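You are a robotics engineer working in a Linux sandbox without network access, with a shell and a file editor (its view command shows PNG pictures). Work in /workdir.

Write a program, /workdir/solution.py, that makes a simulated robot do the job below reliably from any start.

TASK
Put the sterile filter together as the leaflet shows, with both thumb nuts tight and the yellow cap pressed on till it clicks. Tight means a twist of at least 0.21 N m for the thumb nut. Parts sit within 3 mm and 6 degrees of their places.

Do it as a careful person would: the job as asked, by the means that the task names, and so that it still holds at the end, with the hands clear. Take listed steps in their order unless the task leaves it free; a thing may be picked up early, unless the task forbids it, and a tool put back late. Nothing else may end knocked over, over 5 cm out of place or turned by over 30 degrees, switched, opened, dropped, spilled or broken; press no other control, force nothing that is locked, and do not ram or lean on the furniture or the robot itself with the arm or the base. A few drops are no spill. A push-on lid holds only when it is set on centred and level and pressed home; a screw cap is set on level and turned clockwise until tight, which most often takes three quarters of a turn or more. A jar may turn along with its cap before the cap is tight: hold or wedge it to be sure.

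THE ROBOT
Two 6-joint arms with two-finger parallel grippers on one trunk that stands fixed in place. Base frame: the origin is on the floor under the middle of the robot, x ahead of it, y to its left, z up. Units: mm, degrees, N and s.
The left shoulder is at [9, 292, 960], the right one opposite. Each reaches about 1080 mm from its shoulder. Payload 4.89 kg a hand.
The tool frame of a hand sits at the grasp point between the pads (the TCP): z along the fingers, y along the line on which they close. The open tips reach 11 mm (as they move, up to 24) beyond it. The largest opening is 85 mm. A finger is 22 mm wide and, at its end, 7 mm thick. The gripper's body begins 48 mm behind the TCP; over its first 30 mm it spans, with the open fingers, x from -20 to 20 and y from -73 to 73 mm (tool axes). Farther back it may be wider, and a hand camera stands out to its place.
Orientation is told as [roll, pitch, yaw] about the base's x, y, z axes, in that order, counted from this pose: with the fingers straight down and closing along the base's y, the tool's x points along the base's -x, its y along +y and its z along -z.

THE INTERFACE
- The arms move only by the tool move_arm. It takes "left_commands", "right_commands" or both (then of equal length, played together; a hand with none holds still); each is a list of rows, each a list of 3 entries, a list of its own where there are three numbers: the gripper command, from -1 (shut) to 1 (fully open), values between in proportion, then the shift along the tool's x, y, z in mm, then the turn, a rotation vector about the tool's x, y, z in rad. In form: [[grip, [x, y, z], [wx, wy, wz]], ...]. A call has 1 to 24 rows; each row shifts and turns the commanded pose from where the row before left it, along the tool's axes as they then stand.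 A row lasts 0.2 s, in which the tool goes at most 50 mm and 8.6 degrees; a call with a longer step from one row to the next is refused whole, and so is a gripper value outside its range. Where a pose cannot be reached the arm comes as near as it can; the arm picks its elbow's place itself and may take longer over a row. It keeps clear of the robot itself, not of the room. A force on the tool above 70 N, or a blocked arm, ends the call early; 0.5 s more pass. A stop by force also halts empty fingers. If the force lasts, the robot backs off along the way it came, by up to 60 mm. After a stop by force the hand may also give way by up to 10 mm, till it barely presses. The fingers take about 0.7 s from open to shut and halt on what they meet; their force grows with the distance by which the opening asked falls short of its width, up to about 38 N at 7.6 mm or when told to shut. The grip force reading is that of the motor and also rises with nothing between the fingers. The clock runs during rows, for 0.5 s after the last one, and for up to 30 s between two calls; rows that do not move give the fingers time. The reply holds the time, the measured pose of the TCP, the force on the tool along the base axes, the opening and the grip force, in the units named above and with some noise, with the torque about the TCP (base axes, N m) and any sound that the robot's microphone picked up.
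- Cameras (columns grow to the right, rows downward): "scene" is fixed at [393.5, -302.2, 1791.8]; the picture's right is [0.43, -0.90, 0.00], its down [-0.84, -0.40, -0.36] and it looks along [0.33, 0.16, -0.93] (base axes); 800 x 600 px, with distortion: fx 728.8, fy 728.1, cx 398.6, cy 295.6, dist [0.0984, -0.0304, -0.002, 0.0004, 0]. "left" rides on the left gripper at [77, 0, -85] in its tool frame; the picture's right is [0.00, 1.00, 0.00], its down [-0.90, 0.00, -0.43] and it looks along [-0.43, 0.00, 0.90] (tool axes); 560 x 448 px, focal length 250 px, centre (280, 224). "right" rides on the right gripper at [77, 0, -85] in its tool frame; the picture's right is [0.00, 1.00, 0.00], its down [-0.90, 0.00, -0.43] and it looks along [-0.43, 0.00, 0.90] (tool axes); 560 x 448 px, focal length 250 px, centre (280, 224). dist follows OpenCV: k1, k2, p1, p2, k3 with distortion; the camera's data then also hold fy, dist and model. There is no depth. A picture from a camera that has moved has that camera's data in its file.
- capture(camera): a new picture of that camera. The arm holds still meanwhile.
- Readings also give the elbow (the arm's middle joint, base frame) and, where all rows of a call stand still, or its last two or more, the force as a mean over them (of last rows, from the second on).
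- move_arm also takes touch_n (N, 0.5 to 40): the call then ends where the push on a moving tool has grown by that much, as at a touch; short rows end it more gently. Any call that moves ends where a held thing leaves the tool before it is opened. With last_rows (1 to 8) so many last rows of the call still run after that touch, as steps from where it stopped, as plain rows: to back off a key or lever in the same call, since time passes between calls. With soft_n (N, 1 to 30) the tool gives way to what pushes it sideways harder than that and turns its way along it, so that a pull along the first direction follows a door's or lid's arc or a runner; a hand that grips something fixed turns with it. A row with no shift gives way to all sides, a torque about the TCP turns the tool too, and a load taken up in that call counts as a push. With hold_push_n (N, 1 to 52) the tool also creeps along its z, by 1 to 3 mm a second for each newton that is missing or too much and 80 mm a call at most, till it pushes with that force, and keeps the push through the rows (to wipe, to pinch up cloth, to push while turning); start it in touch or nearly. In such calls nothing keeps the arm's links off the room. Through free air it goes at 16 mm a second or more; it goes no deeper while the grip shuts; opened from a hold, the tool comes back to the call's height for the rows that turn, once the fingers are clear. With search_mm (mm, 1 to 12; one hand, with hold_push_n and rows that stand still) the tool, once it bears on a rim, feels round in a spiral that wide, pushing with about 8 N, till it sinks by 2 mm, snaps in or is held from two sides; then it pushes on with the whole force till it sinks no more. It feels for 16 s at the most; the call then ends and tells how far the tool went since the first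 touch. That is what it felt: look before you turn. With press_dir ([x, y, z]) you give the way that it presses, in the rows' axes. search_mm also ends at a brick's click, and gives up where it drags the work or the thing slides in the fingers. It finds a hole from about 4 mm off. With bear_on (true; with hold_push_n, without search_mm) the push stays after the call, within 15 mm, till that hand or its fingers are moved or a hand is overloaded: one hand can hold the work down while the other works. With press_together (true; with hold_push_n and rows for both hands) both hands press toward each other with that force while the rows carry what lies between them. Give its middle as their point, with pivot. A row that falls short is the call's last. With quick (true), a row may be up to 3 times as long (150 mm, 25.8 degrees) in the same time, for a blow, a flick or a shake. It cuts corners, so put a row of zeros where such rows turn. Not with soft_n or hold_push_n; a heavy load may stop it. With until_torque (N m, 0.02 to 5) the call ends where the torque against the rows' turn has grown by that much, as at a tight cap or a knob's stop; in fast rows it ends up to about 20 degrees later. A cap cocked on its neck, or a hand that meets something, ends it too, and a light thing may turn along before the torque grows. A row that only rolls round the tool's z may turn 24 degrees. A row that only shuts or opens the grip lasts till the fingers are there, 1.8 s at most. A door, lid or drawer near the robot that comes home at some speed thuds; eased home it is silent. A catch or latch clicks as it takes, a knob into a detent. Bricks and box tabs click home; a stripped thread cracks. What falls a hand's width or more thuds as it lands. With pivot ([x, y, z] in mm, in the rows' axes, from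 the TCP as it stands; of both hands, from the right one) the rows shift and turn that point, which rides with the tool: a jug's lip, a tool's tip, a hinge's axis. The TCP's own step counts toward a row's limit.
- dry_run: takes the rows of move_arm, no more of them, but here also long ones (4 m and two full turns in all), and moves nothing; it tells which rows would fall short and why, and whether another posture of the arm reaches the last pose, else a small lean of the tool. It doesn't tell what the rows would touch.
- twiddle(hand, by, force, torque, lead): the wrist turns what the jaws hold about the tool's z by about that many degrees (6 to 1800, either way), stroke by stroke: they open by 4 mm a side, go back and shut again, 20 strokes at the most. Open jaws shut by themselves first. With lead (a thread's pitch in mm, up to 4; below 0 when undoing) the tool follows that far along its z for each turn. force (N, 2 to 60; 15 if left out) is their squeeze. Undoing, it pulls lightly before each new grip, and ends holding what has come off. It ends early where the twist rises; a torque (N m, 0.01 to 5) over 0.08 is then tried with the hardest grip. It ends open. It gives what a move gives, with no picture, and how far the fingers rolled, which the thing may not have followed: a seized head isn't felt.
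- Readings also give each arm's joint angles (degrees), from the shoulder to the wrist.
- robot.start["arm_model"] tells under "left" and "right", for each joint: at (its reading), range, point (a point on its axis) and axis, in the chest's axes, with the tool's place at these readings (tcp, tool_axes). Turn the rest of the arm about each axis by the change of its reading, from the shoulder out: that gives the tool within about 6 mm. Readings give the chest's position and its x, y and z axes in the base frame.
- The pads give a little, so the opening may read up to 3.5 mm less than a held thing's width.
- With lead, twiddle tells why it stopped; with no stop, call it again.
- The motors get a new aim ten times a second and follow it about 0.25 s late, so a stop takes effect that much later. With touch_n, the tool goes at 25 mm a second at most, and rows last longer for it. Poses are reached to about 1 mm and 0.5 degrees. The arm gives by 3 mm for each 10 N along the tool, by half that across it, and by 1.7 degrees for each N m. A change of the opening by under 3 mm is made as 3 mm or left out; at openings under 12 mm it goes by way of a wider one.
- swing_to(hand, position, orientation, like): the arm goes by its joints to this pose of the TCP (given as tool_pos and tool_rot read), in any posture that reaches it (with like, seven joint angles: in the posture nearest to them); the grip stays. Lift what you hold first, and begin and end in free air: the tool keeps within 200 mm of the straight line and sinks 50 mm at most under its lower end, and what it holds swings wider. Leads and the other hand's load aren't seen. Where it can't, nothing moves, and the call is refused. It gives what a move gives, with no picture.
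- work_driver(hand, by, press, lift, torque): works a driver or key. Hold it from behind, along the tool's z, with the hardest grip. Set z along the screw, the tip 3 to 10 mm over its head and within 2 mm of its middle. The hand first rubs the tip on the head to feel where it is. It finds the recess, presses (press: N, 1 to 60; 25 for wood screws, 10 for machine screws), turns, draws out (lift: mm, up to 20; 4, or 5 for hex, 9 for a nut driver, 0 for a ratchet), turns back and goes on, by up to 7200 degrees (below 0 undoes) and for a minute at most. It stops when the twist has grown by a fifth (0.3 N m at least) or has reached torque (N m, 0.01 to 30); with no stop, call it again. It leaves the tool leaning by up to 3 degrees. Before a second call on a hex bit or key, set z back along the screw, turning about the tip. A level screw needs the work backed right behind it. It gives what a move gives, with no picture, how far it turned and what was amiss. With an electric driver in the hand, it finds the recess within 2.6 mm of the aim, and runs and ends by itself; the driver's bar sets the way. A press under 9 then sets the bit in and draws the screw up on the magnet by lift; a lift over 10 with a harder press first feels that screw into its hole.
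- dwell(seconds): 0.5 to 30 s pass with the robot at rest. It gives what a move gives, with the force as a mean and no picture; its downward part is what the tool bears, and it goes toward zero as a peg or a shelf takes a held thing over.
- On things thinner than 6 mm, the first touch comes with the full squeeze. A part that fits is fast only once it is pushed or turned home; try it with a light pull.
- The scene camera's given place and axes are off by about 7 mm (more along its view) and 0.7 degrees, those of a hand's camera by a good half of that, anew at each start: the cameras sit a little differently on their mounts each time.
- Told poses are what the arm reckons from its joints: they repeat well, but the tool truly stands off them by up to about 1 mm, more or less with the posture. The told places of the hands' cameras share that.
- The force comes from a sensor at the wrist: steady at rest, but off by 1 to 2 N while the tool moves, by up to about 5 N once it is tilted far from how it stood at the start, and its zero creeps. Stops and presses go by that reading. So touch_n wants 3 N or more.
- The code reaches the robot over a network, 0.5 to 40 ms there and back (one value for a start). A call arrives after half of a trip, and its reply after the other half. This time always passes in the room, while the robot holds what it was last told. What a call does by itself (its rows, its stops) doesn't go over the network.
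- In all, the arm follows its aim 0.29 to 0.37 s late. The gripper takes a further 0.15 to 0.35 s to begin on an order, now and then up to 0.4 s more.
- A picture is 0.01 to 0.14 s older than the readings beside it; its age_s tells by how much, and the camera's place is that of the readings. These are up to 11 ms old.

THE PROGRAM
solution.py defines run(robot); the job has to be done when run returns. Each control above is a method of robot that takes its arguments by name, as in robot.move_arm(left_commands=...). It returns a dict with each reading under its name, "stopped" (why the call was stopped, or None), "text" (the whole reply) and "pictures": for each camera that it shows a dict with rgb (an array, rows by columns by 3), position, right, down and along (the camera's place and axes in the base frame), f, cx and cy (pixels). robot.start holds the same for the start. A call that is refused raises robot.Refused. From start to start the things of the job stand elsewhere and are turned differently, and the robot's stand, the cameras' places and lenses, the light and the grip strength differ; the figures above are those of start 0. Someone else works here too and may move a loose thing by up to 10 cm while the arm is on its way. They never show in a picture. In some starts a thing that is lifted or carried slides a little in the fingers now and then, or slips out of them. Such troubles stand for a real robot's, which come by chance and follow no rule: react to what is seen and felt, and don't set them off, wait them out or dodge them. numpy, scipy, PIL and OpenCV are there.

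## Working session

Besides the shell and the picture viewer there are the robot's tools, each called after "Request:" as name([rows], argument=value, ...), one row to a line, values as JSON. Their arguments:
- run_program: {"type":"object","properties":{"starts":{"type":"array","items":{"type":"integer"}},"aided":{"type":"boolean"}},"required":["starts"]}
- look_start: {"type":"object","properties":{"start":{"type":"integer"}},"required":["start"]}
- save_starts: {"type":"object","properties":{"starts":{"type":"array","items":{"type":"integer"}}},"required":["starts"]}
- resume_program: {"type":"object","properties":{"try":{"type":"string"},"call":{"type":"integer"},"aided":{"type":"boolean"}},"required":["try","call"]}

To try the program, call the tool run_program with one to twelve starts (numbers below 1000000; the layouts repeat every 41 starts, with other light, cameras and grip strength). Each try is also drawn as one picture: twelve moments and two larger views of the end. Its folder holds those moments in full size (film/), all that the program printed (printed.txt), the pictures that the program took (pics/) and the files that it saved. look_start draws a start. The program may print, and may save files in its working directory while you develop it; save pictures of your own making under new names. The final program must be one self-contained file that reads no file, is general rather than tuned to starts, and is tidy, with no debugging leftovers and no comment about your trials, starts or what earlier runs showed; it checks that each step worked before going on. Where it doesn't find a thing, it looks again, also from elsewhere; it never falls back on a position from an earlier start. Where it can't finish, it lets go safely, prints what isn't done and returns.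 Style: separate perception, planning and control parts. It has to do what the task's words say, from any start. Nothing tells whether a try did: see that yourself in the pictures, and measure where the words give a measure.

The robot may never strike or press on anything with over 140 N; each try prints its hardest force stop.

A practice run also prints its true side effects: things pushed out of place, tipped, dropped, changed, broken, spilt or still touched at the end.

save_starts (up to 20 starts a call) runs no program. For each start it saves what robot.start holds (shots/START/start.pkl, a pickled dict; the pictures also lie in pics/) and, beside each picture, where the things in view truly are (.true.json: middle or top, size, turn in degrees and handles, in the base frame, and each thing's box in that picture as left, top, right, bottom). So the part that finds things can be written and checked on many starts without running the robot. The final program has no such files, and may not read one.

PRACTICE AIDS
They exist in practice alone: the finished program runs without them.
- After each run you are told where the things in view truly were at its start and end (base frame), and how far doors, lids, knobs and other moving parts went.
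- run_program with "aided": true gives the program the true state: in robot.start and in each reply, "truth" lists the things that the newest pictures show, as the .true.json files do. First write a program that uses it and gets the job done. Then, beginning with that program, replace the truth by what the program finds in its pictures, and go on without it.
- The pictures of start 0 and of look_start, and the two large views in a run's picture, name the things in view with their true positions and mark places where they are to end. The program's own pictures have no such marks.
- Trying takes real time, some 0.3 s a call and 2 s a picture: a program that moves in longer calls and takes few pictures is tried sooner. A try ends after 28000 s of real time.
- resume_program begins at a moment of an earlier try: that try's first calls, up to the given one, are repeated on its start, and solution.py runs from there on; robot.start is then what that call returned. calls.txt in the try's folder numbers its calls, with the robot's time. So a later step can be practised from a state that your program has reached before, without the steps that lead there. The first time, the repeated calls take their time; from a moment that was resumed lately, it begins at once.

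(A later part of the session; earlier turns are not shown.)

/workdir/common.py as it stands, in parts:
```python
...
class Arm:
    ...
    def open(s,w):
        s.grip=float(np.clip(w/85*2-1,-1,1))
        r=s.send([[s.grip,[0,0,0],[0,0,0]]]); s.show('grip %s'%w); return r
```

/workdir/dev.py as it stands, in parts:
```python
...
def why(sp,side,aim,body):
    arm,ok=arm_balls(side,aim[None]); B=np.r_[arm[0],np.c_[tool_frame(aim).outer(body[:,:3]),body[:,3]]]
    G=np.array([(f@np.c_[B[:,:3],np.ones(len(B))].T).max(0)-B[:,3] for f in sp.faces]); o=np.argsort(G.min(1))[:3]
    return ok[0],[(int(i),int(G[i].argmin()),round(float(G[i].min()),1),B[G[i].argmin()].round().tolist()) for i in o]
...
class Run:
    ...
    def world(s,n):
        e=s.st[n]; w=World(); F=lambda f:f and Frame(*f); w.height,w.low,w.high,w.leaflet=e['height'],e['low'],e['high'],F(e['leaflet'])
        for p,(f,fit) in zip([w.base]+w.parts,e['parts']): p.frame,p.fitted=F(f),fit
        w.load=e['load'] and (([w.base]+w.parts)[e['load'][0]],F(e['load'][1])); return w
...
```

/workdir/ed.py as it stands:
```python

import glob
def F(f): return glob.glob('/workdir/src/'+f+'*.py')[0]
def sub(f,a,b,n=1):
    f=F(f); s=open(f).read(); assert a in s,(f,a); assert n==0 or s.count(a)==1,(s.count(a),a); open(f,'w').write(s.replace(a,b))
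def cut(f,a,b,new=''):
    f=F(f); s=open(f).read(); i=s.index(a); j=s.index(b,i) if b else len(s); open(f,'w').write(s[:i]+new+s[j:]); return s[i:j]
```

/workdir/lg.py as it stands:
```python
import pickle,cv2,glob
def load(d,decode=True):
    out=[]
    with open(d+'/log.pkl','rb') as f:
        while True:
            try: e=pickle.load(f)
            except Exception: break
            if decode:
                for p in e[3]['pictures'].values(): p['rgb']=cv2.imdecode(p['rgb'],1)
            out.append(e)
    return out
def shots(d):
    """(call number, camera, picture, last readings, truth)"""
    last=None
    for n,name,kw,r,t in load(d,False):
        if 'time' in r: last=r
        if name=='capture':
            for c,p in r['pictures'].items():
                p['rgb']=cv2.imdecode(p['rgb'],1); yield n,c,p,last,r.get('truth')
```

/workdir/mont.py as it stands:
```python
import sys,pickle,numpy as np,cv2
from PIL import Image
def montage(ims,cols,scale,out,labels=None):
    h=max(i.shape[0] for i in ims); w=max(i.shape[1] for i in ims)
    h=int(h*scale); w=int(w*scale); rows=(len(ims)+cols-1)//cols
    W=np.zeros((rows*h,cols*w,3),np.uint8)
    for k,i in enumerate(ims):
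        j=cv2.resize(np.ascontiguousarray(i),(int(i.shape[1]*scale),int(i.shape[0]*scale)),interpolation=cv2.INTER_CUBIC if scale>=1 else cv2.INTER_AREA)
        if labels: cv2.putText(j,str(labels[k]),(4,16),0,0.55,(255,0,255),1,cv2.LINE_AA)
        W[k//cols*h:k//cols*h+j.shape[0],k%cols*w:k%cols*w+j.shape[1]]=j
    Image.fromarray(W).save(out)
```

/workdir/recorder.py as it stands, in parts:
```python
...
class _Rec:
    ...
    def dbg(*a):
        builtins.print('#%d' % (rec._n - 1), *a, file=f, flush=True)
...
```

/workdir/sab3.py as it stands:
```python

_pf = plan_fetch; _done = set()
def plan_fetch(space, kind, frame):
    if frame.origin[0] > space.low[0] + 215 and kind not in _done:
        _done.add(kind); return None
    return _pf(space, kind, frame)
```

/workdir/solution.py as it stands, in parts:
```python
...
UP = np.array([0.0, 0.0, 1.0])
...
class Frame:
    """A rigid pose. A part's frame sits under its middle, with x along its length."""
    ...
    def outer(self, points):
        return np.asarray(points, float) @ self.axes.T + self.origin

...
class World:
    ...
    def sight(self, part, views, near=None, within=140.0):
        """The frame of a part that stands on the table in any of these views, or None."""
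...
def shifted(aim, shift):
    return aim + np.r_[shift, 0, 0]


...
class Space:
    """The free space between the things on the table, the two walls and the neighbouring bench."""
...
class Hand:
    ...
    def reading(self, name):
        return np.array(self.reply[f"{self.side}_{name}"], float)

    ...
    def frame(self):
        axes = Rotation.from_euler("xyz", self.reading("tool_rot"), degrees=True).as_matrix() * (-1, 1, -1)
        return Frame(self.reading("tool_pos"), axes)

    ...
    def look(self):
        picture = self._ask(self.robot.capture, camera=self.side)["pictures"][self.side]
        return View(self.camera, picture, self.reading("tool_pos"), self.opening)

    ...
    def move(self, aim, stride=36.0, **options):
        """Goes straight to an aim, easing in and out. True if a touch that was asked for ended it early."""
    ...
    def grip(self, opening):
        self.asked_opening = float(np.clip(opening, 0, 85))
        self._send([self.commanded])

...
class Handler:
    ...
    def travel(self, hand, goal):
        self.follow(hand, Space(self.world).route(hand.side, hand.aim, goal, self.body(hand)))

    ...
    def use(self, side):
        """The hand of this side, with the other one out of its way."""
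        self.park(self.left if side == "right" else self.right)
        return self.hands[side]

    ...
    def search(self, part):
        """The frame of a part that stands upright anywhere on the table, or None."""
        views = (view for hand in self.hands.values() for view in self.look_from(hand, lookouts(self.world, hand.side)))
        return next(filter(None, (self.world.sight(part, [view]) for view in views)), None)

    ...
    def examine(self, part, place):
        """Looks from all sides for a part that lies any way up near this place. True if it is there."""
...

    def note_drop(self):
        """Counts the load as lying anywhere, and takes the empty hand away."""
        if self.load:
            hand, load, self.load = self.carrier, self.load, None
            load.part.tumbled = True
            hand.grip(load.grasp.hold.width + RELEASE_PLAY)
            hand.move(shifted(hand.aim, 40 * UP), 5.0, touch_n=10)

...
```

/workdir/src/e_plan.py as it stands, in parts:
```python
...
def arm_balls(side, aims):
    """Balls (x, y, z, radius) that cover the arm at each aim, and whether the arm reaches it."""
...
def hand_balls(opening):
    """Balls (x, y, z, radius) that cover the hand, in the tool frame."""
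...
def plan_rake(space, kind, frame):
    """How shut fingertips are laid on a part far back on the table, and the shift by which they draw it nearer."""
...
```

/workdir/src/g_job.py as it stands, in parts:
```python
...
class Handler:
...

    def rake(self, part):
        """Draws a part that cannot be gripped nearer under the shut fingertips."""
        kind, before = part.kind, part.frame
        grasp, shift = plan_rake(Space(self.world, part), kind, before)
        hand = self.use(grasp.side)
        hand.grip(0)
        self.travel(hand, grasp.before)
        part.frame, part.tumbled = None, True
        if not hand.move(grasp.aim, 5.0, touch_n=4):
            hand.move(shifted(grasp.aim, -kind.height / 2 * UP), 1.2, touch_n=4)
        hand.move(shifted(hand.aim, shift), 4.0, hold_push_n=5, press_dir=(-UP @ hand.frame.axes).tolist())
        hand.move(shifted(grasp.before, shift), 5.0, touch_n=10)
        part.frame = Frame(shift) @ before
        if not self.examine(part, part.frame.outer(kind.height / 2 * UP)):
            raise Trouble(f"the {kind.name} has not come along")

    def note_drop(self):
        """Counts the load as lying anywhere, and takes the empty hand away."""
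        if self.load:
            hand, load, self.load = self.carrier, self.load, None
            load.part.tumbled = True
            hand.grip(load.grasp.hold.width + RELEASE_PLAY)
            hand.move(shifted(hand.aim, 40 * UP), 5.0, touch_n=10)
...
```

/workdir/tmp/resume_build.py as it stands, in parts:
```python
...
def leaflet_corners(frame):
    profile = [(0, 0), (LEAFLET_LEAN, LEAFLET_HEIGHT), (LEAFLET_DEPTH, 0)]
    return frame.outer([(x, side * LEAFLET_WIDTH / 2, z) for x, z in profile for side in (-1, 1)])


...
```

```bash
cd /workdir; cat > tmp/e.py <<'P'
from ed import *
cut('g','    def rake(self','    def note_drop','''    def rake(self, part):
        """Draws a part that cannot be gripped nearer under the shut fingertips."""
        kind, before = part.kind, part.frame
        grasp, shift = plan_rake(Space(self.world, part), kind, before)
        hand = self.use(grasp.side)
        hand.grip(0)
        self.travel(hand, grasp.before)
        part.frame = None
        if not hand.move(grasp.aim, 5.0, touch_n=4):
            hand.move(shifted(grasp.aim, -kind.height / 2 * UP), 1.2, touch_n=4)
        dbg("rake", kind.name, grasp.side, grasp.aim, hand.aim, shift, hand.reading("force"), hand.reply["stopped"])
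        hand.move(shifted(hand.aim, shift), 4.0, hold_push_n=5, press_dir=(-UP @ hand.frame.axes).tolist())
        dbg("raked", hand.aim, hand.reading("force"), hand.reply["stopped"])
        hand.move(shifted(grasp.before, shift), 5.0, touch_n=10)
        expected = Frame(shift) @ before
        if part.tumbled:
            self.examine(part, expected.outer(kind.height / 2 * UP))
        else:
            part.frame = self.world.sight(part, [hand.look()], expected)
        dbg("after rake", expected.origin, part.frame and part.frame.origin)

''')
P
python3 -c "exec(open('tmp/e.py').read())"; cat src/*.py sab3.py recorder.py > solution.py; python3 -m py_compile solution.py
```

```text
(no output)
```

Request:
resume_program(try="043_start213", call=1, aided=true)

```text
start 213: the program ran to its end; ended at 946 s after 345 calls; force stops 0; side effects: none; picture: runs/044_start213/film.png
truly, at the start (base frame, mm): filter base middle [843.0, -165.0, 813.0], turned -93.0 degrees; porous support disc middle [798.0, 75.0, 747.0], turned 134.0 degrees; membrane ring middle [951.0, 110.0, 747.0], turned 42.0 degrees; filter barrel middle [781.0, 158.0, 767.0], turned -89.0 degrees; stepped seal middle [788.0, -368.0, 747.0], turned -130.0 degrees; head plate middle [714.0, -95.0, 754.0], turned -108.0 degrees; thumb nut middle [790.0, -294.0, 748.0], turned 125.0 degrees; thumb nut middle [730.0, -279.0, 748.0], turned -156.0 degrees; inlet cap middle [922.0, -415.0, 749.0], turned -49.0 degrees; track shoe middle [545.0, 351.0, 768.0], turned -95.0 degrees; retaining cap middle [440.0, 345.0, 747.0], turned 90.0 degrees; track shoe middle [544.0, 429.0, 768.0], turned -86.0 degrees
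truly, at the end (base frame, mm): filter base middle [843.0, -165.0, 813.0], turned -93.0 degrees; membrane ring middle [842.0, -164.0, 795.0], turned 106.0 degrees; filter barrel middle [842.0, -165.0, 824.0], turned -41.0 degrees; stepped seal middle [841.0, -165.0, 855.0], turned -123.0 degrees; head plate middle [841.0, -164.0, 877.0], turned -93.0 degrees; thumb nut middle [839.0, -225.0, 881.0], turned 62.0 degrees; thumb nut middle [844.0, -105.0, 881.0], turned 141.0 degrees; inlet cap middle [841.0, -164.0, 888.0], turned -31.0 degrees; track shoe middle [545.0, 351.0, 768.0], turned -95.0 degrees
#70 Trying again: the right arm fell short of its aim
#344 The filter is assembled.
```

```bash
cd /workdir; grep -n -E "rake|Trying|take" runs/044_start213/dbg.txt | cut -c1-260; sed -n 62,80p runs/044_start213/calls.txt | cut -c1-250
```

```text
5:#41 take support disc right [797.59  75.18 766.07 -40.     0.  ] 64 [797.59  75.18] [798.04  75.11]
19:#70 Trying again: the right arm fell short of its aim
24:#86 take membrane ring left [949.99 112.43 762.78   0.    -9.  ] 74 [952.09 112.43] [952.42 110.57]
26:#98 take membrane ring right [825.14 -14.44 762.15 -10.     0.  ] 74 [825.14 -14.44] [823.63 -12.71]
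40:#121 take barrel right [779.57 158.56 780.57   0.    -6.  ] 74 [780.97 158.56] [781.22 158.12]
42:#131 take barrel right [764.89 105.27 780.65   0.     0.  ] 74 [764.89 105.27] [765.52 105.51]
56:#158 take seal right [ 788.27 -368.19  765.07   30.      0.  ] 72 [ 788.27 -368.19] [ 788.45 -367.78]
70:#184 take head plate right [714.08 -94.66 761.15  71.95   0.  ] 74 [714.08 -94.66] [714.01 -94.59]
84:#212 take thumb nut right [ 790.34 -293.65  767.6   -65.      0.  ] 48 [ 790.34 -293.65] [ 790.18 -293.91]
104:#256 take thumb nut right [ 729.79 -278.17  767.6     0.      0.  ] 48 [ 729.79 -278.17] [ 729.24 -278.49]
128:#311 take cap right [ 922.39 -415.25  768.26    0.      0.  ] 38 [ 922.39 -415.25] [ 922.58 -415.07]
62 132.3 s move_arm
63 134.9 s move_arm
64 136.4 s move_arm
65 136.4 s capture
66 138.3 s move_arm
67 138.3 s capture
68 140.4 s move_arm
69 143.7 s move_arm
70 146.7 s move_arm
71 147.7 s move_arm
72 150.3 s move_arm
73 151.8 s move_arm
74 151.8 s capture
75 153.4 s move_arm
76 153.5 s capture
77 156.4 s move_arm
78 156.4 s capture
79 159.8 s move_arm
80 159.8 s capture
```

View /workdir/runs/044_start213/film.png

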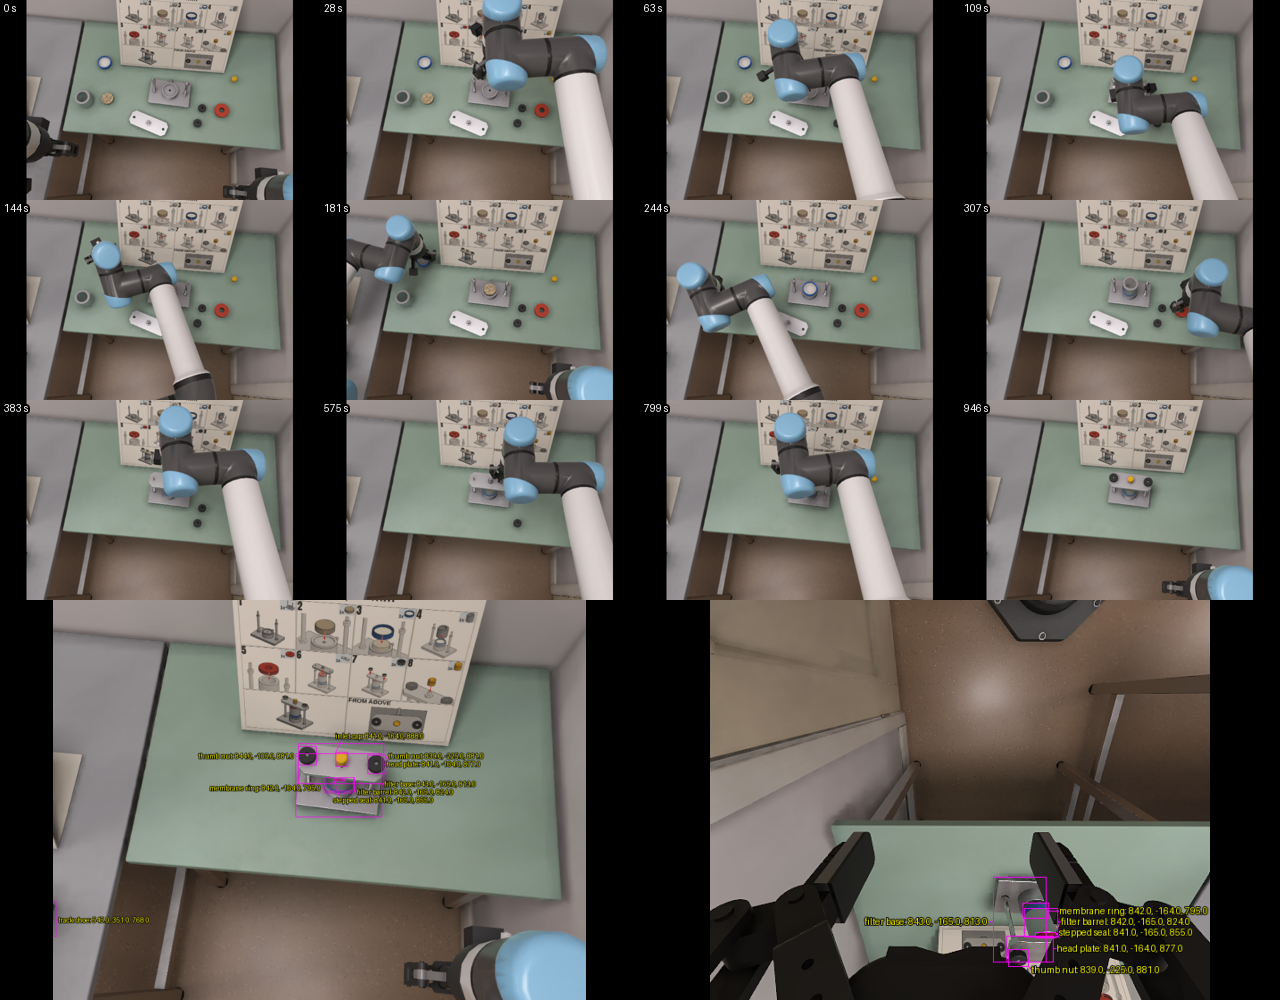

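```bash
cd /workdir; cat tr.py; cat > tmp/show.py <<'P'
import pickle,sys,numpy as np
np.set_printoptions(precision=1,suppress=True,linewidth=200)
f=open('/workdir/runs/%s/log.pkl'%sys.argv[1],'rb'); a,b=int(sys.argv[2]),int(sys.argv[3])
while True:
    try: n,name,kw,r,t=pickle.load(f)
    except EOFError: break
    if a<=n<=b and name!='capture':
        s='left' if 'left_commands' in kw or kw.get('hand')=='left' else 'right'
        print(n,name,s,{k:(len(v) if 'commands' in k else v) for k,v in kw.items()},r[s+'_tool_pos'],r[s+'_tool_rot'],'F',r[s+'_force'],'w',r[s+'_width'],r[s+'_joint angles'],r['stopped'])
        if len(sys.argv)>4: print(r['text'][:900])
P
python3 tmp/show.py 044_start213 68 71 t
```

```text
import sys; sys.path.insert(0,'/workdir'); import lg
L=lg.load('/workdir/runs/'+sys.argv[1],False); last={}
for e in L[int(sys.argv[2]):int(sys.argv[3])+1]:
    for q in e[3].get('truth') or []:
        if any(k in q['name'] for k in sys.argv[4:]) and 'centre' in q:
            v=(q['centre'],q['yaw'],q['tilt'])
            if v not in last.setdefault(q['name'],[]): print(e[0],q['name'],*v); last[q['name']].append(v)
68 move_arm right {'right_commands': 13} [942.8, 105.2, 839.6] [0.3, -33.1, 34.9] F [-0.2, -1.0, -0.9] w 0.0 [21.4, 77.2, 0.0, 22.3, 131.8, 82.4, -11.4] None
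time: 143.7
left_tool_pos: [449.6, 329.9, 1070.4]
left_tool_rot: [-0.2, 0.1, 0.0]
left_force: [-0.2, 0.3, 0.7]
left_torque: [-0.06, -0.02, -0.01]
left_width: 85.3
left_grasp_force: 0.1
left_joint angles: [-6.7, -15.1, 0.0, 113.6, 98.4, 89.8, -6.7]
left_elbow: [-49.0, 399.9, 1369.9]
right_tool_pos: [942.8, 105.2, 839.6]
right_tool_rot: [0.3, -33.1, 34.9]
right_force: [-0.2, -1.0, -0.9]
right_torque: [0.14, 0.0, 0.05]
right_width: 0.0
right_grasp_force: 26.3
right_joint angles: [21.4, 77.2, 0.0, 22.3, 131.8, 82.4, -11.4]
right_elbow: [443.1, -262.1, 1054.0]
right joints allow a turn about the tool's z of: [180.0, -160.0]
chest position: [0.0, 0.1, 960.2]
chest axes: [[1.0, 0.0, 0.0], [0.0, 1.0, 0.0001], [0.0, -0.0001, 1.0]]
69 move_arm right {'right_commands': 12, 'touch_n': 4} [944.3, 105.7, 791.1] [-0.4, -33.4, 34.8] F [-0.2, -0.2, -0.9] w 0.0 [21.6, 81.3, 0.0, 21.4, 135.4, 83.2, -11.1] None
time: 146.7
left_tool_pos: [448.4, 329.8, 1070.7]
left_tool_rot: [-0.2, 0.0, 0.0]
left_force: [0.2, 0.0, 0.6]
left_torque: [-0.01, 0.03, -0.01]
left_width: 85.3
left_grasp_force: 0.0
left_joint angles: [-6.7, -15.1, 0.0, 113.6, 98.4, 89.8, -6.7]
left_elbow: [-49.0, 399.9, 1369.9]
right_tool_pos: [944.3, 105.7, 791.1]
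right_tool_rot: [-0.4, -33.4, 34.8]
right_force: [-0.2, -0.2, -0.9]
right_torque: [0.07, -0.02, -0.02]
right_width: 0.0
right_grasp_force: 27.0
right_joint angles: [21.6, 81.3, 0.0, 21.4, 135.4, 83.2, -11.1]
right_elbow: [447.8, -259.1, 1024.1]
right joints allow a turn about the tool's z of: [180.0, -160.0]
the right forearm leant on something, up to 29 N
chest position: [-0.9, -0.1, 960.1]
chest axes: [[1.0, -0.0001, 0.001], [0.0001, 1.0, 0.0001], [-0.001, -0.0001, 1.0]]
70 move_arm right {'right_commands': 2, 'touch_n': 4} [943.3, 108.2, 790.7] [0.1, -33.4, 35.2] F [-0.8, -0.4, -0.7] w 0.0 [21.5, 81.8, 0.0, 20.5, 134.8, 82.3, -11.5] None
time: 147.7
left_tool_pos: [447.7, 329.9, 1071.3]
left_tool_rot: [-0.2, 0.0, 0.0]
left_force: [-0.2, 0.5, 0.2]
left_torque: [-0.07, -0.02, -0.01]
left_width: 85.3
left_grasp_force: 0.1
left_joint angles: [-6.7, -15.1, 0.0, 113.6, 98.4, 89.8, -6.7]
left_elbow: [-49.0, 399.9, 1369.9]
right_tool_pos: [943.3, 108.2, 790.7]
right_tool_rot: [0.1, -33.4, 35.2]
right_force: [-0.8, -0.4, -0.7]
right_torque: [0.08, -0.05, -0.03]
right_width: 0.0
right_grasp_force: 26.6
right_joint angles: [21.5, 81.8, 0.0, 20.5, 134.8, 82.3, -11.5]
right_elbow: [449.0, -259.2, 1021.0]
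right joints allow a turn about the tool's z of: [180.0, -160.0]
the right forearm leant on something, up to 52 N
chest position: [-1.7, 0.2, 960.0]
chest axes: [[1.0, 0.0, 0.0019], [0.0, 1.0, -0.0002], [-0.0019, 0.0002, 1.0]]
hardest press of base, trunk or arm so far: 52 N
71 move_arm right {'right_commands': 10} [889.0, -86.3, 928.1] [0.8, -11.1, 59.7] F [0.0, 1.0, 0.3] w 0.0 [10.9, 57.7, 0.0, 37.2, 101.7, 81.1, -48.4] None
time: 150.3
left_tool_pos: [449.6, 329.7, 1070.2]
left_tool_rot: [-0.2, 0.1, 0.0]
left_force: [0.0, 0.2, 0.6]
left_torque: [-0.03, -0.01, -0.01]
left_width: 85.3
left_grasp_force: 0.0
left_joint angles: [-6.7, -15.1, 0.0, 113.6, 98.4, 89.8, -6.7]
left_elbow: [-49.0, 399.9, 1369.9]
right_tool_pos: [889.0, -86.3, 928.1]
right_tool_rot: [0.8, -11.1, 59.7]
right_force: [0.0, 1.0, 0.3]
right_torque: [-0.16, 0.06, -0.02]
right_width: 0.0
right_grasp_force: 26.2
right_joint angles: [10.9, 57.7, 0.0, 37.2, 101.7, 81.1, -48.4]
right_elbow: [411.0, -345.0, 1187.1]
right joints allow a turn about the tool's z of: [220.0, -120.0]
the right forearm leant on something, up to 53 N
chest position: [0.0, 0.0, 960.1]
chest axes: [[1.0, -0.0001, 0.0], [0.0001, 1.0, 0.0], [0.0, 0.0, 1.0]]
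hardest press of base, trunk or arm so far: 53 N
```

```bash
cd /workdir; cat dev.py; ls runs/044_start213/film; grep -l "leant" -r runs/*/printed.txt | head
```

```text
import glob,sys,pickle
sys.path.insert(0,'/workdir')
for f in sorted(glob.glob('/workdir/src/*.py')): exec(compile(open(f).read(),f,'exec'))
import lg
from mont import montage
np.set_printoptions(precision=2,suppress=True,linewidth=200)
def old_views(d,cal=True):
    cam=Camera(); L=pickle.load(open(f'/workdir/runs/{d}/log.pkl','rb'))
    if cal: cam.error=np.load('/workdir/tmp/cal1.npy')[3:]; cam.calibrated=True
    for l in L:
        if 'right_tool_pos' not in l[2]:
            p=l[1]; R=np.array([p['right'],p['down'],p['along']]).T@CAMERA_AXES.T; l[2]['right_tool_pos']=p['position']-R@CAMERA_PLACE; l[2]['right_width']=85
    return [(l[0],View(cam,l[1],l[2]['right_tool_pos'],l[2]['right_width']),l[3] if len(l)>3 else None) for l in L]
def log_views(d):
    cams={'left':Camera(),'right':Camera()}; out=[]; T={}
    for n,c,p,last,t in lg.shots(d):
        v=View(cams[c],p,last[c+'_tool_pos'],last[c+'_width']); v.n=n; v.side=c; v.truth=t; out.append(v)
        for q in t or []: T[(q['name'],tuple(q.get('centre',[0])))]=q
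    return out,list(T.values())
SURVEYS=sorted(glob.glob('/workdir/runs/009*')+glob.glob('/workdir/runs/010*'))
NAMES={BASE:'filter base',DISC:'porous support disc',RING:'membrane ring',BARREL:'filter barrel',SEAL:'stepped seal',PLATE:'head plate',NUT:'thumb nut',CAP:'inlet cap'}
def grey(a,lo=0,hi=1): return np.repeat((np.clip((a-lo)/(hi-lo),0,1)*255).astype(np.uint8)[...,None],3,2)
def edge(v,m):
    im=(255*(v.rgb/255.)**0.6).astype(np.uint8); e=cv2.morphologyEx(m,cv2.MORPH_GRADIENT,np.ones((2,2)))>0; im[e]=(255,0,255); return im
def draw(v,kind,frame,size=120,z=4,hidden=()):
    pts,_=outline(kind,frame.inner(v.eye().origin)); uv=v.project(frame.outer(pts)); c=((uv.min(0)+uv.max(0))/2).round()
    M=np.array([[z,0,size*z/2-c[0]*z],[0,z,size*z/2-c[1]*z]],float); im=cv2.warpAffine((255*(v.rgb/255.)**0.7).astype(np.uint8),M,(int(size*z),int(size*z)),flags=cv2.INTER_CUBIC)
    ok=sample(v.clear(hidden),uv)>.99
    for p,o in zip(uv,ok): cv2.circle(im,tuple((M@[*p,1]).round().astype(int)),1,(255,0,255) if o else (0,255,255),-1)
    return im
def fit_dims(kind,groups,iters=10):
    """groups: list of [frame, [(view,hidden)...]]; frames and RIMS are fitted together"""
    free=(0,1) if kind.is_round else (0,1,5); moves=np.eye(6)[list(free)]; nf=len(free)
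    D=np.array(RIMS[kind],float); D0=D.copy(); nd=D.size
    lay=[[(v,cv2.GaussianBlur(v.contrast(kind.colour),(0,0),0.7),v.clear(h)) for v,h in g[1]] for g in groups]
    for it in range(iters):
        win=3 if it<3 else 1.5; A=[];b=[];w=[]
        for gi,g in enumerate(groups):
            for l in lay[gi]:
                v=l[0]; RIMS[kind]=D; sl,off,wt,seen=edge_offsets(*l,kind,g[0],moves,win); e=g[0].inner(v.eye().origin)
                p,n=outline(kind,e); px=v.project(g[0].outer(p)); al=v.project(g[0].outer(p+0.1*np.cross(UP,n)))-px; al/=np.linalg.norm(al,axis=1,keepdims=True); out=al[:,::-1]*(-1,1)
                J=np.zeros((len(p),nd+nf*len(groups))); J[:,nd+gi*nf:nd+gi*nf+nf]=sl
                for j in range(nd):
                    E=D.copy(); E.flat[j]+=0.1; RIMS[kind]=E; J[:,j]=((v.project(g[0].outer(outline(kind,e)[0]))-px)*out).sum(1)/0.1
                A.append(J); b.append(off); w.append(wt/(1+(2*off/win)**2))
        A,b,w=map(np.concatenate,(A,b,w)); N=A.T@(A*w[:,None]); N+=np.eye(len(N))*0.3; x=np.linalg.solve(N,A.T@(w*b))*1.3
        D+=x[:nd].reshape(D.shape)
        for gi,g in enumerate(groups): g[0]=g[0].nudged(x[nd+gi*nf:nd+gi*nf+nf]@moves)
    RIMS[kind]=D; print(kind.name,sum(len(g[1]) for g in groups),D.round(2).tolist(),'+-',np.sqrt(np.diag(np.linalg.inv(N)))[:nd]*0.3,'rms %.2f'%np.sqrt((w*b*b).sum()/w.sum()),groups[0][0].origin)
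def world_n(n):
    lo,lp,ly,ps=pickle.load(open('/workdir/tmp/worlds.pkl','rb'))[n]; w=World(); w.low=lo; w.high=lo+(480,800); w.leaflet=Frame.upright(*lp,ly)
    for p,(o,y) in zip([w.base]+w.parts,ps): p.frame=Frame.upright(*o,y)
    return w
def why(sp,side,aim,body):
    arm,ok=arm_balls(side,aim[None]); B=np.r_[arm[0],np.c_[tool_frame(aim).outer(body[:,:3]),body[:,3]]]
    G=np.array([(f@np.c_[B[:,:3],np.ones(len(B))].T).max(0)-B[:,3] for f in sp.faces]); o=np.argsort(G.min(1))[:3]
    return ok[0],[(int(i),int(G[i].argmin()),round(float(G[i].min()),1),B[G[i].argmin()].round().tolist()) for i in o]
dbg=print
class Run:
    def __init__(s,d):
        s.d=d if '/' in d else sorted(glob.glob(f'/workdir/runs/*{d}'))[-1]; s.log=lg.load(s.d,False); s.st={}
        with open(s.d+'/state.pkl','rb') as f:
            while True:
                try: e=pickle.load(f); s.st[e['n']]=e
                except Exception: break
        s.ns=sorted(s.st)
    def view(s,n,final=False):
        e=s.st[n]; c=Camera(); ee=[q for q in s.st.values() if q['side']==e['side']][-1] if final else e
        c.error,c.calibrated,c.table_hue=ee['err'],ee['cal'],e['hue']; p=dict(s.log[n][3]['pictures'][e['side']]); p['rgb']=cv2.imdecode(p['rgb'],1)
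        return View(c,p,e['tcp'],e['w'])
    def world(s,n):
        e=s.st[n]; w=World(); F=lambda f:f and Frame(*f); w.height,w.low,w.high,w.leaflet=e['height'],e['low'],e['high'],F(e['leaflet'])
        for p,(f,fit) in zip([w.base]+w.parts,e['parts']): p.frame,p.fitted=F(f),fit
        w.load=e['load'] and (([w.base]+w.parts)[e['load'][0]],F(e['load'][1])); return w
    def truth(s,n,kind): return [q for q in s.log[n][3].get('truth') or [] if q['name']==NAMES[kind]]
def gam(v): return (255*(v.rgb/255.)**.7).astype(np.uint8)
00_0s.png
01_28s.png
02_63s.png
03_109s.png
04_144s.png
05_181s.png
06_244s.png
07_307s.png
08_383s.png
09_575s.png
10_799s.png
11_946s.png
runs/004_start0/printed.txt
runs/007_start0/printed.txt
```

```bash
cd /workdir; export OMP_NUM_THREADS=1 OPENBLAS_NUM_THREADS=1; cat > tmp/w.py <<'P'
exec(open('/workdir/dev.py').read())
r=Run('044_start213'); w=r.world(67); print(w.low,w.high,w.leaflet.origin,w.leaflet.yaw); print(leaflet_corners(w.leaflet))
aim=np.array([944.3,105.7,791.1,34.8,-33.4]); sp=Space(w,w.parts[1])
print(why(sp,'right',aim,hand_balls(0))); print(arm_balls('right',aim[None]))
P
python3 tmp/w.py; grep -h "leant" runs/004_start0/printed.txt runs/007_start0/printed.txt | head
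```

```text
go [ 666. -427.  800.] t 28.8 pos [681.7, -426.2, 800.6] rot [0.0, -17.6, 0.2] F [0.0, -1.6, -0.4] T [0.19, 0.01, 0.05] w 85.1 0.0 stop stopped in row 5 (right hand): the arm was blocked; the commanded pose is now the measured one ["right joints allow a turn about the tool's z of: [190.0, -160.0]", 'the right forearm leant on something, up to 27 N', 'stops so far: 1', 'stopped in row 5 (right hand): the arm was blocked; the commanded pose is now the measured one']
go [ 696. -427.  950.] t 30.2 pos [696.0, -427.3, 949.5] rot [-0.4, 0.1, 0.2] F [0.4, -0.1, -0.9] T [0.01, 0.06, -0.01] w 85.1 0.0 stop None ["right joints allow a turn about the tool's z of: [180.0, -160.0]", 'the right forearm leant on something, up to 20 N', 'stops so far: 1']
go [ 900. -441.  950.] t 37.6 pos [829.5, -434.6, 950.1] rot [0.1, 0.1, 0.1] F [0.5, -0.4, 0.1] T [0.06, 0.06, 0.0] w 85.1 0.0 stop stopped in row 3 (right hand): the arm was blocked; the commanded pose is now the measured one ["right joints allow a turn about the tool's z of: [180.0, -160.0]", 'the right forearm leant on something, up to 40 N', 'stops so far: 2', 'stopped in row 3 (right hand): the arm was blocked; the commanded pose is now the measured one']
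go [ 944. -441.  800.] t 38.6 pos [856.5, -433.9, 916.0] rot [0.0, 0.1, 0.1] F [0.9, -0.6, -1.2] T [0.04, 0.12, 0.01] w 85.1 0.0 stop stopped in row 3 (right hand): the arm was blocked; the commanded pose is now the measured one ["right joints allow a turn about the tool's z of: [180.0, -160.0]", 'the right forearm leant on something, up to 33 N', 'stops so far: 3', 'stopped in row 3 (right hand): the arm was blocked; the commanded pose is now the measured one']
go [ 914. -441.  800.] t 39.6 pos [863.7, -435.0, 901.0] rot [-0.2, -3.6, 0.1] F [0.4, -0.2, -0.4] T [0.01, 0.04, 0.0] w 85.1 0.1 stop stopped in row 3 (right hand): the arm was blocked; the commanded pose is now the measured one ["right joints allow a turn about the tool's z of: [180.0, -160.0]", 'the right forearm leant on something, up to 25 N', 'stops so far: 4', 'stopped in row 3 (right hand): the arm was blocked; the commanded pose is now the measured one']
go [ 900. -441.  950.] t 40.5 pos [866.2, -434.2, 905.1] rot [-0.1, -3.6, 0.2] F [0.8, -0.6, -0.7] T [0.08, 0.09, 0.0] w 85.1 0.0 stop stopped in row 2 (right hand): the arm was blocked (forearm on something outside); the commanded pose is now the measured one ["right joints allow a turn about the tool's z of: [180.0, -160.0]", 'the right forearm leant on something, up to 19 N', 'stops so far: 5', 'stopped in row 2 (right hand): the arm was blocked (forearm on something outside); the commanded pose is now the measured one']
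go [ 500. -400. 1000.] t 42.9 pos [500.3, -400.9, 999.4] rot [0.1, -0.3, 0.0] F [1.2, -0.5, -0.5] T [0.09, 0.17, 0.0] w 85.1 0.0 stop None ["right joints allow a turn about the tool's z of: [190.0, -160.0]", 'the right forearm leant on something, up to 9 N', 'stops so far: 5']
go [ 957.3 -524.6  822.8] t 152.4 pos [850.7, -449.6, 823.6] rot [-2.0, 4.3, 29.7] F [0.7, -0.5, 0.5] T [0.07, 0.1, -0.02] w 69.9 0.0 stop stopped in row 10 (right hand): the arm was blocked; the commanded pose is now the measured one ['the right forearm leant on something, up to 31 N']
grip 70 t 153.2 pos [850.9, -449.6, 823.7] rot [-2.0, 4.2, 29.7] F [1.1, -0.5, 0.7] T [0.07, 0.14, -0.02] w 69.9 0.1 stop None ['the right forearm leant on something, up to 7 N']
go [ 957.3 -524.6  810.4] t 154.1 pos [855.2, -449.0, 824.1] rot [-2.0, 3.9, 28.4] F [0.5, 0.1, 0.0] T [-0.03, 0.05, -0.01] w 69.9 0.0 stop stopped in row 2 (right hand): the arm was blocked (forearm on something outside); the commanded pose is now the measured one ['the right forearm leant on something, up to 32 N']Traceback (most recent call last):
  File "/workdir/tmp/w.py", line 2, in <module>
    r=Run('044_start213'); w=r.world(67); print(w.low,w.high,w.leaflet.origin,w.leaflet.yaw); print(leaflet_corners(w.leaflet))
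                             ~~~~~~~^^^^
  File "<string>", line 72, in world
KeyError: 67
```

View /workdir/runs/044_start213/film/04_144s.png

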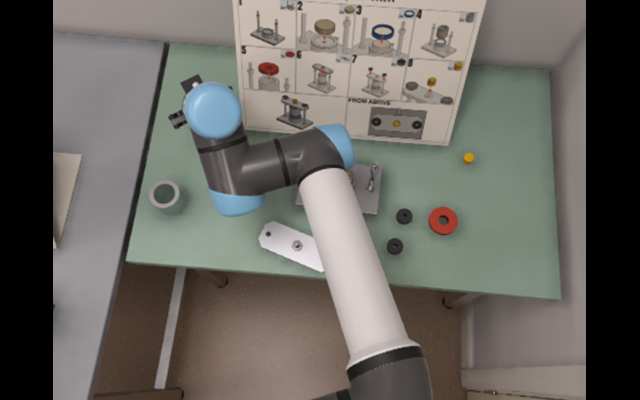

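```bash
cd /workdir; export OMP_NUM_THREADS=1 OPENBLAS_NUM_THREADS=1; sed -i 's/r.world(67)/r.world(66)/' tmp/w.py; python3 tmp/w.py; python3 tr.py 044_start213 60 90 base
```

```text
[ 660. -580.] [1144.  244.] [ 956.   -168.    740.18] 0.0
[[ 956.   -378.    740.18]
 [ 956.     42.    740.18]
 [1091.   -378.   1005.18]
 [1091.     42.   1005.18]
 [1149.   -378.    740.18]
 [1149.     42.    740.18]]
(np.True_, [(8, 2, 24.1, [811.0, -140.0, 939.0, 41.0]), (19, 38, 45.2, [934.0, 61.0, 843.0, 21.0]), (7, 2, 52.9, [811.0, -140.0, 939.0, 41.0])])
(array([[[ 399.78, -137.64, 1027.04,   72.  ],
        [ 450.41, -266.02, 1027.04,   68.  ],
        [ 811.29, -139.82,  939.12,   41.  ],
        [ 781.93,  -65.39,  939.12,   45.  ],
        [ 744.88,   -5.84,  931.02,   45.  ],
        [ 791.85,   12.69,  963.43,   45.  ],
        [ 492.26, -241.99, 1016.05,   50.  ],
        [ 536.69, -224.47, 1005.06,   50.  ],
        [ 581.11, -206.95,  994.07,   50.  ],
        [ 625.53, -189.43,  983.08,   50.  ],
        [ 669.95, -171.91,  972.09,   50.  ],
        [ 714.37, -154.39,  961.1 ,   50.  ],
        [ 758.79, -136.87,  950.11,   50.  ]]]), array([ True]))
60 filter base [843.0, -165.0, 813.0] -93.0 0
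70 filter base [844.0, -165.0, 814.0] -93.0 0
```

```bash
cd /workdir; for d in runs/0[1-4]*; do if [ -f $d/log.pkl ]; then c=$(grep -a -o "the [a-z ]* leant on something, up to [0-9]* N" $d/log.pkl | sort | uniq | tr '\n' ';'); [ -n "$c" ] && echo "$d $c" | cut -c1-250; fi; done; cat tmp/fake.py; ls tmp/*.py
```

```text
runs/021_start3 the right forearm leant on something, up to 17 N;the right forearm leant on something, up to 21 N;the right forearm leant on something, up to 25 N;the right forearm leant on something, up to 26 N;the right forearm leant on something, 
runs/041_start39 the left forearm leant on something, up to 6 N;
runs/044_start213 the right forearm leant on something, up to 29 N;the right forearm leant on something, up to 52 N;the right forearm leant on something, up to 53 N;
exec(open('/workdir/dev.py').read())
import time,builtins,traceback
from multiprocessing import Pool
dbg=lambda *a:None
class FakeHand:
    def __init__(s,job,side):
        s.job,s.side=job,side; s.aim=PARKED[side].copy(); s.opening=85.; s.sounds=''; s.camera=Camera(); s.camera.calibrated=True; s.reply={'stopped':None}; s.worst=99
    frame=property(lambda s:tool_frame(s.aim))
    def reading(s,n): return np.zeros(3)
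    def move(s,aim,stride=0,**o):
        aim=np.array(aim,float)
        if o.get('touch_n')==5: aim=shifted(aim,4*UP)
        if o.get('touch_n')==4: aim=shifted(aim,6*UP)
        if o.get('touch_n')==26: aim=shifted(aim,16*UP); s.sounds+='snap'
        if not arm_balls(s.side,along([s.aim,aim]))[1].all(): s.job.notes.append('REACH%s'%aim.round().tolist())
        if s.job.load and s.job.carrier is s:
            d=s.job.world.to_open_edges(aim).min()
            if d<35 and aim[2]>785: s.job.notes.append('EDGE %s %d z%d'%(s.job.load.part.kind.name[-4:],d,aim[2]))
            if aim[2]>945: s.job.notes.append('HIGH %s z%d'%(s.job.load.part.kind.name[-4:],aim[2]))
        s.aim=aim; s.job.calls+=1; return False
    def settle(s,aim,*a,**k): s.move(aim)
    def grip(s,o): s.opening=float(o+9 if s.job.closing else o)
    def look(s): return s
    tool=frame
    def twiddle(s,*a): return True
class Fake(Job):
    def __init__(s,w,mover=None):
        s.hands={k:FakeHand(s,k) for k in MIRROR}; s.right,s.left=s.hands['right'],s.hands['left']; s.world=w; s.load=None; s.notes=[]; s.calls=0; s.closing=False
        def sight(part,views,near=None,within=0): return mover(part,near) if mover else near
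        w.sight=sight; w.track=lambda *v:None; w.follow_filter=lambda v:len(v)==2; w.filter_has_moved=lambda *a:False
    def close_in(s,g):
        s.closing=True; r=Job.close_in(s,g); s.closing=False
        if g.hold is HOLDS[BASE][0]: s.notes.append('base')
        return r
    def fetch(s,p,keep_off=0.): s.notes.append('F:'+p.kind.name.split()[-1]); Job.fetch(s,p,keep_off)
    def inspect(s,p): s.locate_filter(p); return 0
_rt=Space.route
def _route(sp,side,a,b,body):
    if len(body)>len(hand_balls(50)): print('LOADROUTE')
    return _rt(sp,side,a,b,body)
Space.route=_route
measure_held=lambda v,k,h:(h,True)
def play(w,mover=None):
    j=Fake(w,mover); globals()['print']=lambda *a:j.notes.append(' '.join(map(str,a)))
    try:
        for p in w.parts: j.persist(partial(j.fit,p))
        j.withdraw()
    except Hopeless as e: j.notes.append('HOPELESS '+str(e))
    except Exception: j.notes.append(traceback.format_exc())
    globals()['print']=builtins.print
    return j
def job(a):
    n,seed,moves=a; t=time.time(); w=world_n(n); w.high=w.high+(0,10); rng=np.random.default_rng(seed*100+n); done=[]
    for p in w.placed(): p.frame=p.frame.nudged([*rng.normal(0,1,2),0,0,0,rng.normal(0,.5)])
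    w.leaflet=w.leaflet.nudged([*rng.normal(0,3,2),0,0,0,rng.normal(0,1)])
    victim=w.parts[rng.integers(8)] if moves else None
    def mover(p,f0):
        if p is not victim or done: return f0
        sp=Space(w,p)
        for _ in range(50):
            f=Frame(f0.origin+about_z(rng.random()*360)@[rng.uniform(50,100),0,0],f0.axes); rim=part_balls(p.kind,f)
            if (rim[:,:2]>w.low).all() and (rim[:,:2]<w.high).all() and sp.gap(rim).min()>15: done.append('%s>%d,%d'%(p.kind.name.split()[-1],*f.origin[:2])); return f
        return f0
    j=play(w,mover); return '%d/%d %s %.0fs %s'%(n,seed,done,time.time()-t,list(dict.fromkeys(j.notes)) if len(j.notes)>7 else j.notes)
if __name__=='__main__':
    W=sorted(pickle.load(open('/workdir/tmp/worlds.pkl','rb')))
    if len(sys.argv)>4: W=list(map(int,sys.argv[4:]))
    for r in Pool(2).imap(job,[(n,s,int(sys.argv[3])) for s in range(int(sys.argv[1]),int(sys.argv[2])) for n in W]): print(r,flush=True)
tmp/addw.py
tmp/cw.py
tmp/drag.py
tmp/drag2.py
tmp/e.py
tmp/e1.py
tmp/e50.py
tmp/e51.py
tmp/e52.py
tmp/e53.py
tmp/e54.py
tmp/fake.py
tmp/lay.py
tmp/mkw.py
tmp/mount.py
tmp/mv.py
tmp/mvstat.py
tmp/resume_build.py
tmp/show.py
tmp/st.py
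tmp/t1.py
tmp/t10.py
tmp/t11.py
tmp/t12.py
tmp/t13.py
tmp/t14.py
tmp/t15.py
tmp/t16.py
tmp/t17.py
tmp/t173.py
tmp/t18.py
tmp/t19.py
tmp/t2.py
tmp/t20.py
tmp/t21.py
tmp/t213.py
tmp/t22.py
tmp/t23.py
tmp/t3.py
tmp/t30.py
tmp/t31.py
tmp/t32.py
tmp/t33.py
tmp/t34.py
tmp/t35.py
tmp/t36.py
tmp/t37.py
tmp/t38.py
tmp/t39.py
tmp/t4.py
tmp/t40.py
tmp/t41.py
tmp/t5.py
tmp/t6.py
tmp/t7.py
tmp/t8.py
tmp/t9.py
tmp/tl2.py
tmp/v1.py
tmp/v2.py
tmp/w.py
```

```bash
cd /workdir; cp bak/final_2035.py solution.py; export OMP_NUM_THREADS=1 OPENBLAS_NUM_THREADS=1; cat > tmp/lean.py <<'P'
exec(open('/workdir/dev.py').read())
import re
for d in ('021_start3',):
    L=lg.load('/workdir/runs/'+d,False)
    for e in L:
        t=e[3].get('text','')
        m=re.search(r'the (\w+) forearm leant on something, up to (\d+)',t)
        if m:
            s=m.group(1); r=e[3]; rot=r[s+'_tool_rot']; aim=np.r_[r[s+'_tool_pos'],rot[2],rot[1]]
            print(d,e[0],m.group(2),aim,r['stopped'],arm_balls(s,aim[None])[0][0][[1,2]].round())
P
python3 tmp/lean.py; grep table runs/021_start3/dbg.txt | cut -c1-100
```

```text
021_start3 561 21 [ 959.8 -452.8  825.9  -65.1   -6.1] stopped in row 5 (right hand): the arm was blocked; the commanded pose is now the measured one [[ 447. -483. 1124.   68.]
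 [ 826. -560. 1061.   41.]]
021_start3 569 26 [ 971.5 -452.1  825.8  -64.9   -5.9] None [[ 456. -484. 1100.   68.]
 [ 839. -561. 1061.   41.]]
021_start3 571 36 [ 971.9 -452.2  768.2  -65.    -6. ] None [[ 462. -485. 1081.   68.]
 [ 839. -561. 1003.   41.]]
021_start3 572 25 [ 970.7 -451.8  766.4  -64.9   -5.9] None [[ 462. -485. 1083.   68.]
 [ 838. -561. 1001.   41.]]
021_start3 573 26 [ 970.3 -451.9  766.1  -64.8   -5.9] None [[ 461. -485. 1083.   68.]
 [ 837. -561. 1001.   41.]]
021_start3 574 31 [ 970.1 -454.4  766.5  -65.    -6.4] None [[ 461. -485. 1085.   68.]
 [ 836. -561. 1001.   41.]]
021_start3 575 35 [ 969.7 -452.2  765.8  -65.1   -5.9] None [[ 461. -485. 1084.   68.]
 [ 837. -561. 1001.   41.]]
021_start3 576 45 [ 969.6 -452.2  765.9  -65.    -5.9] None [[ 461. -485. 1085.   68.]
 [ 837. -561. 1001.   41.]]
021_start3 577 45 [ 970.4 -452.4  766.3  -65.1   -6.1] None [[ 461. -485. 1084.   68.]
 [ 837. -560. 1001.   41.]]
021_start3 578 67 [ 970.2 -451.   772.6  -64.9   -5.7] stopped in row 4 (right hand): the arm was blocked; the commanded pose is now the measured one [[ 461. -485. 1086.   68.]
 [ 838. -560. 1008.   41.]]
021_start3 579 17 [ 899.7 -449.5  953.5  -64.9   -5.6] None [[ 384. -476. 1229.   68.]
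 [ 766. -558. 1189.   41.]]
#37 table [ 608. -588.] [1096.  228.] 739.9648897530243 [ 0.98  0.12  3.66 -0.16  0.1  -0.06] [ 2.02
```

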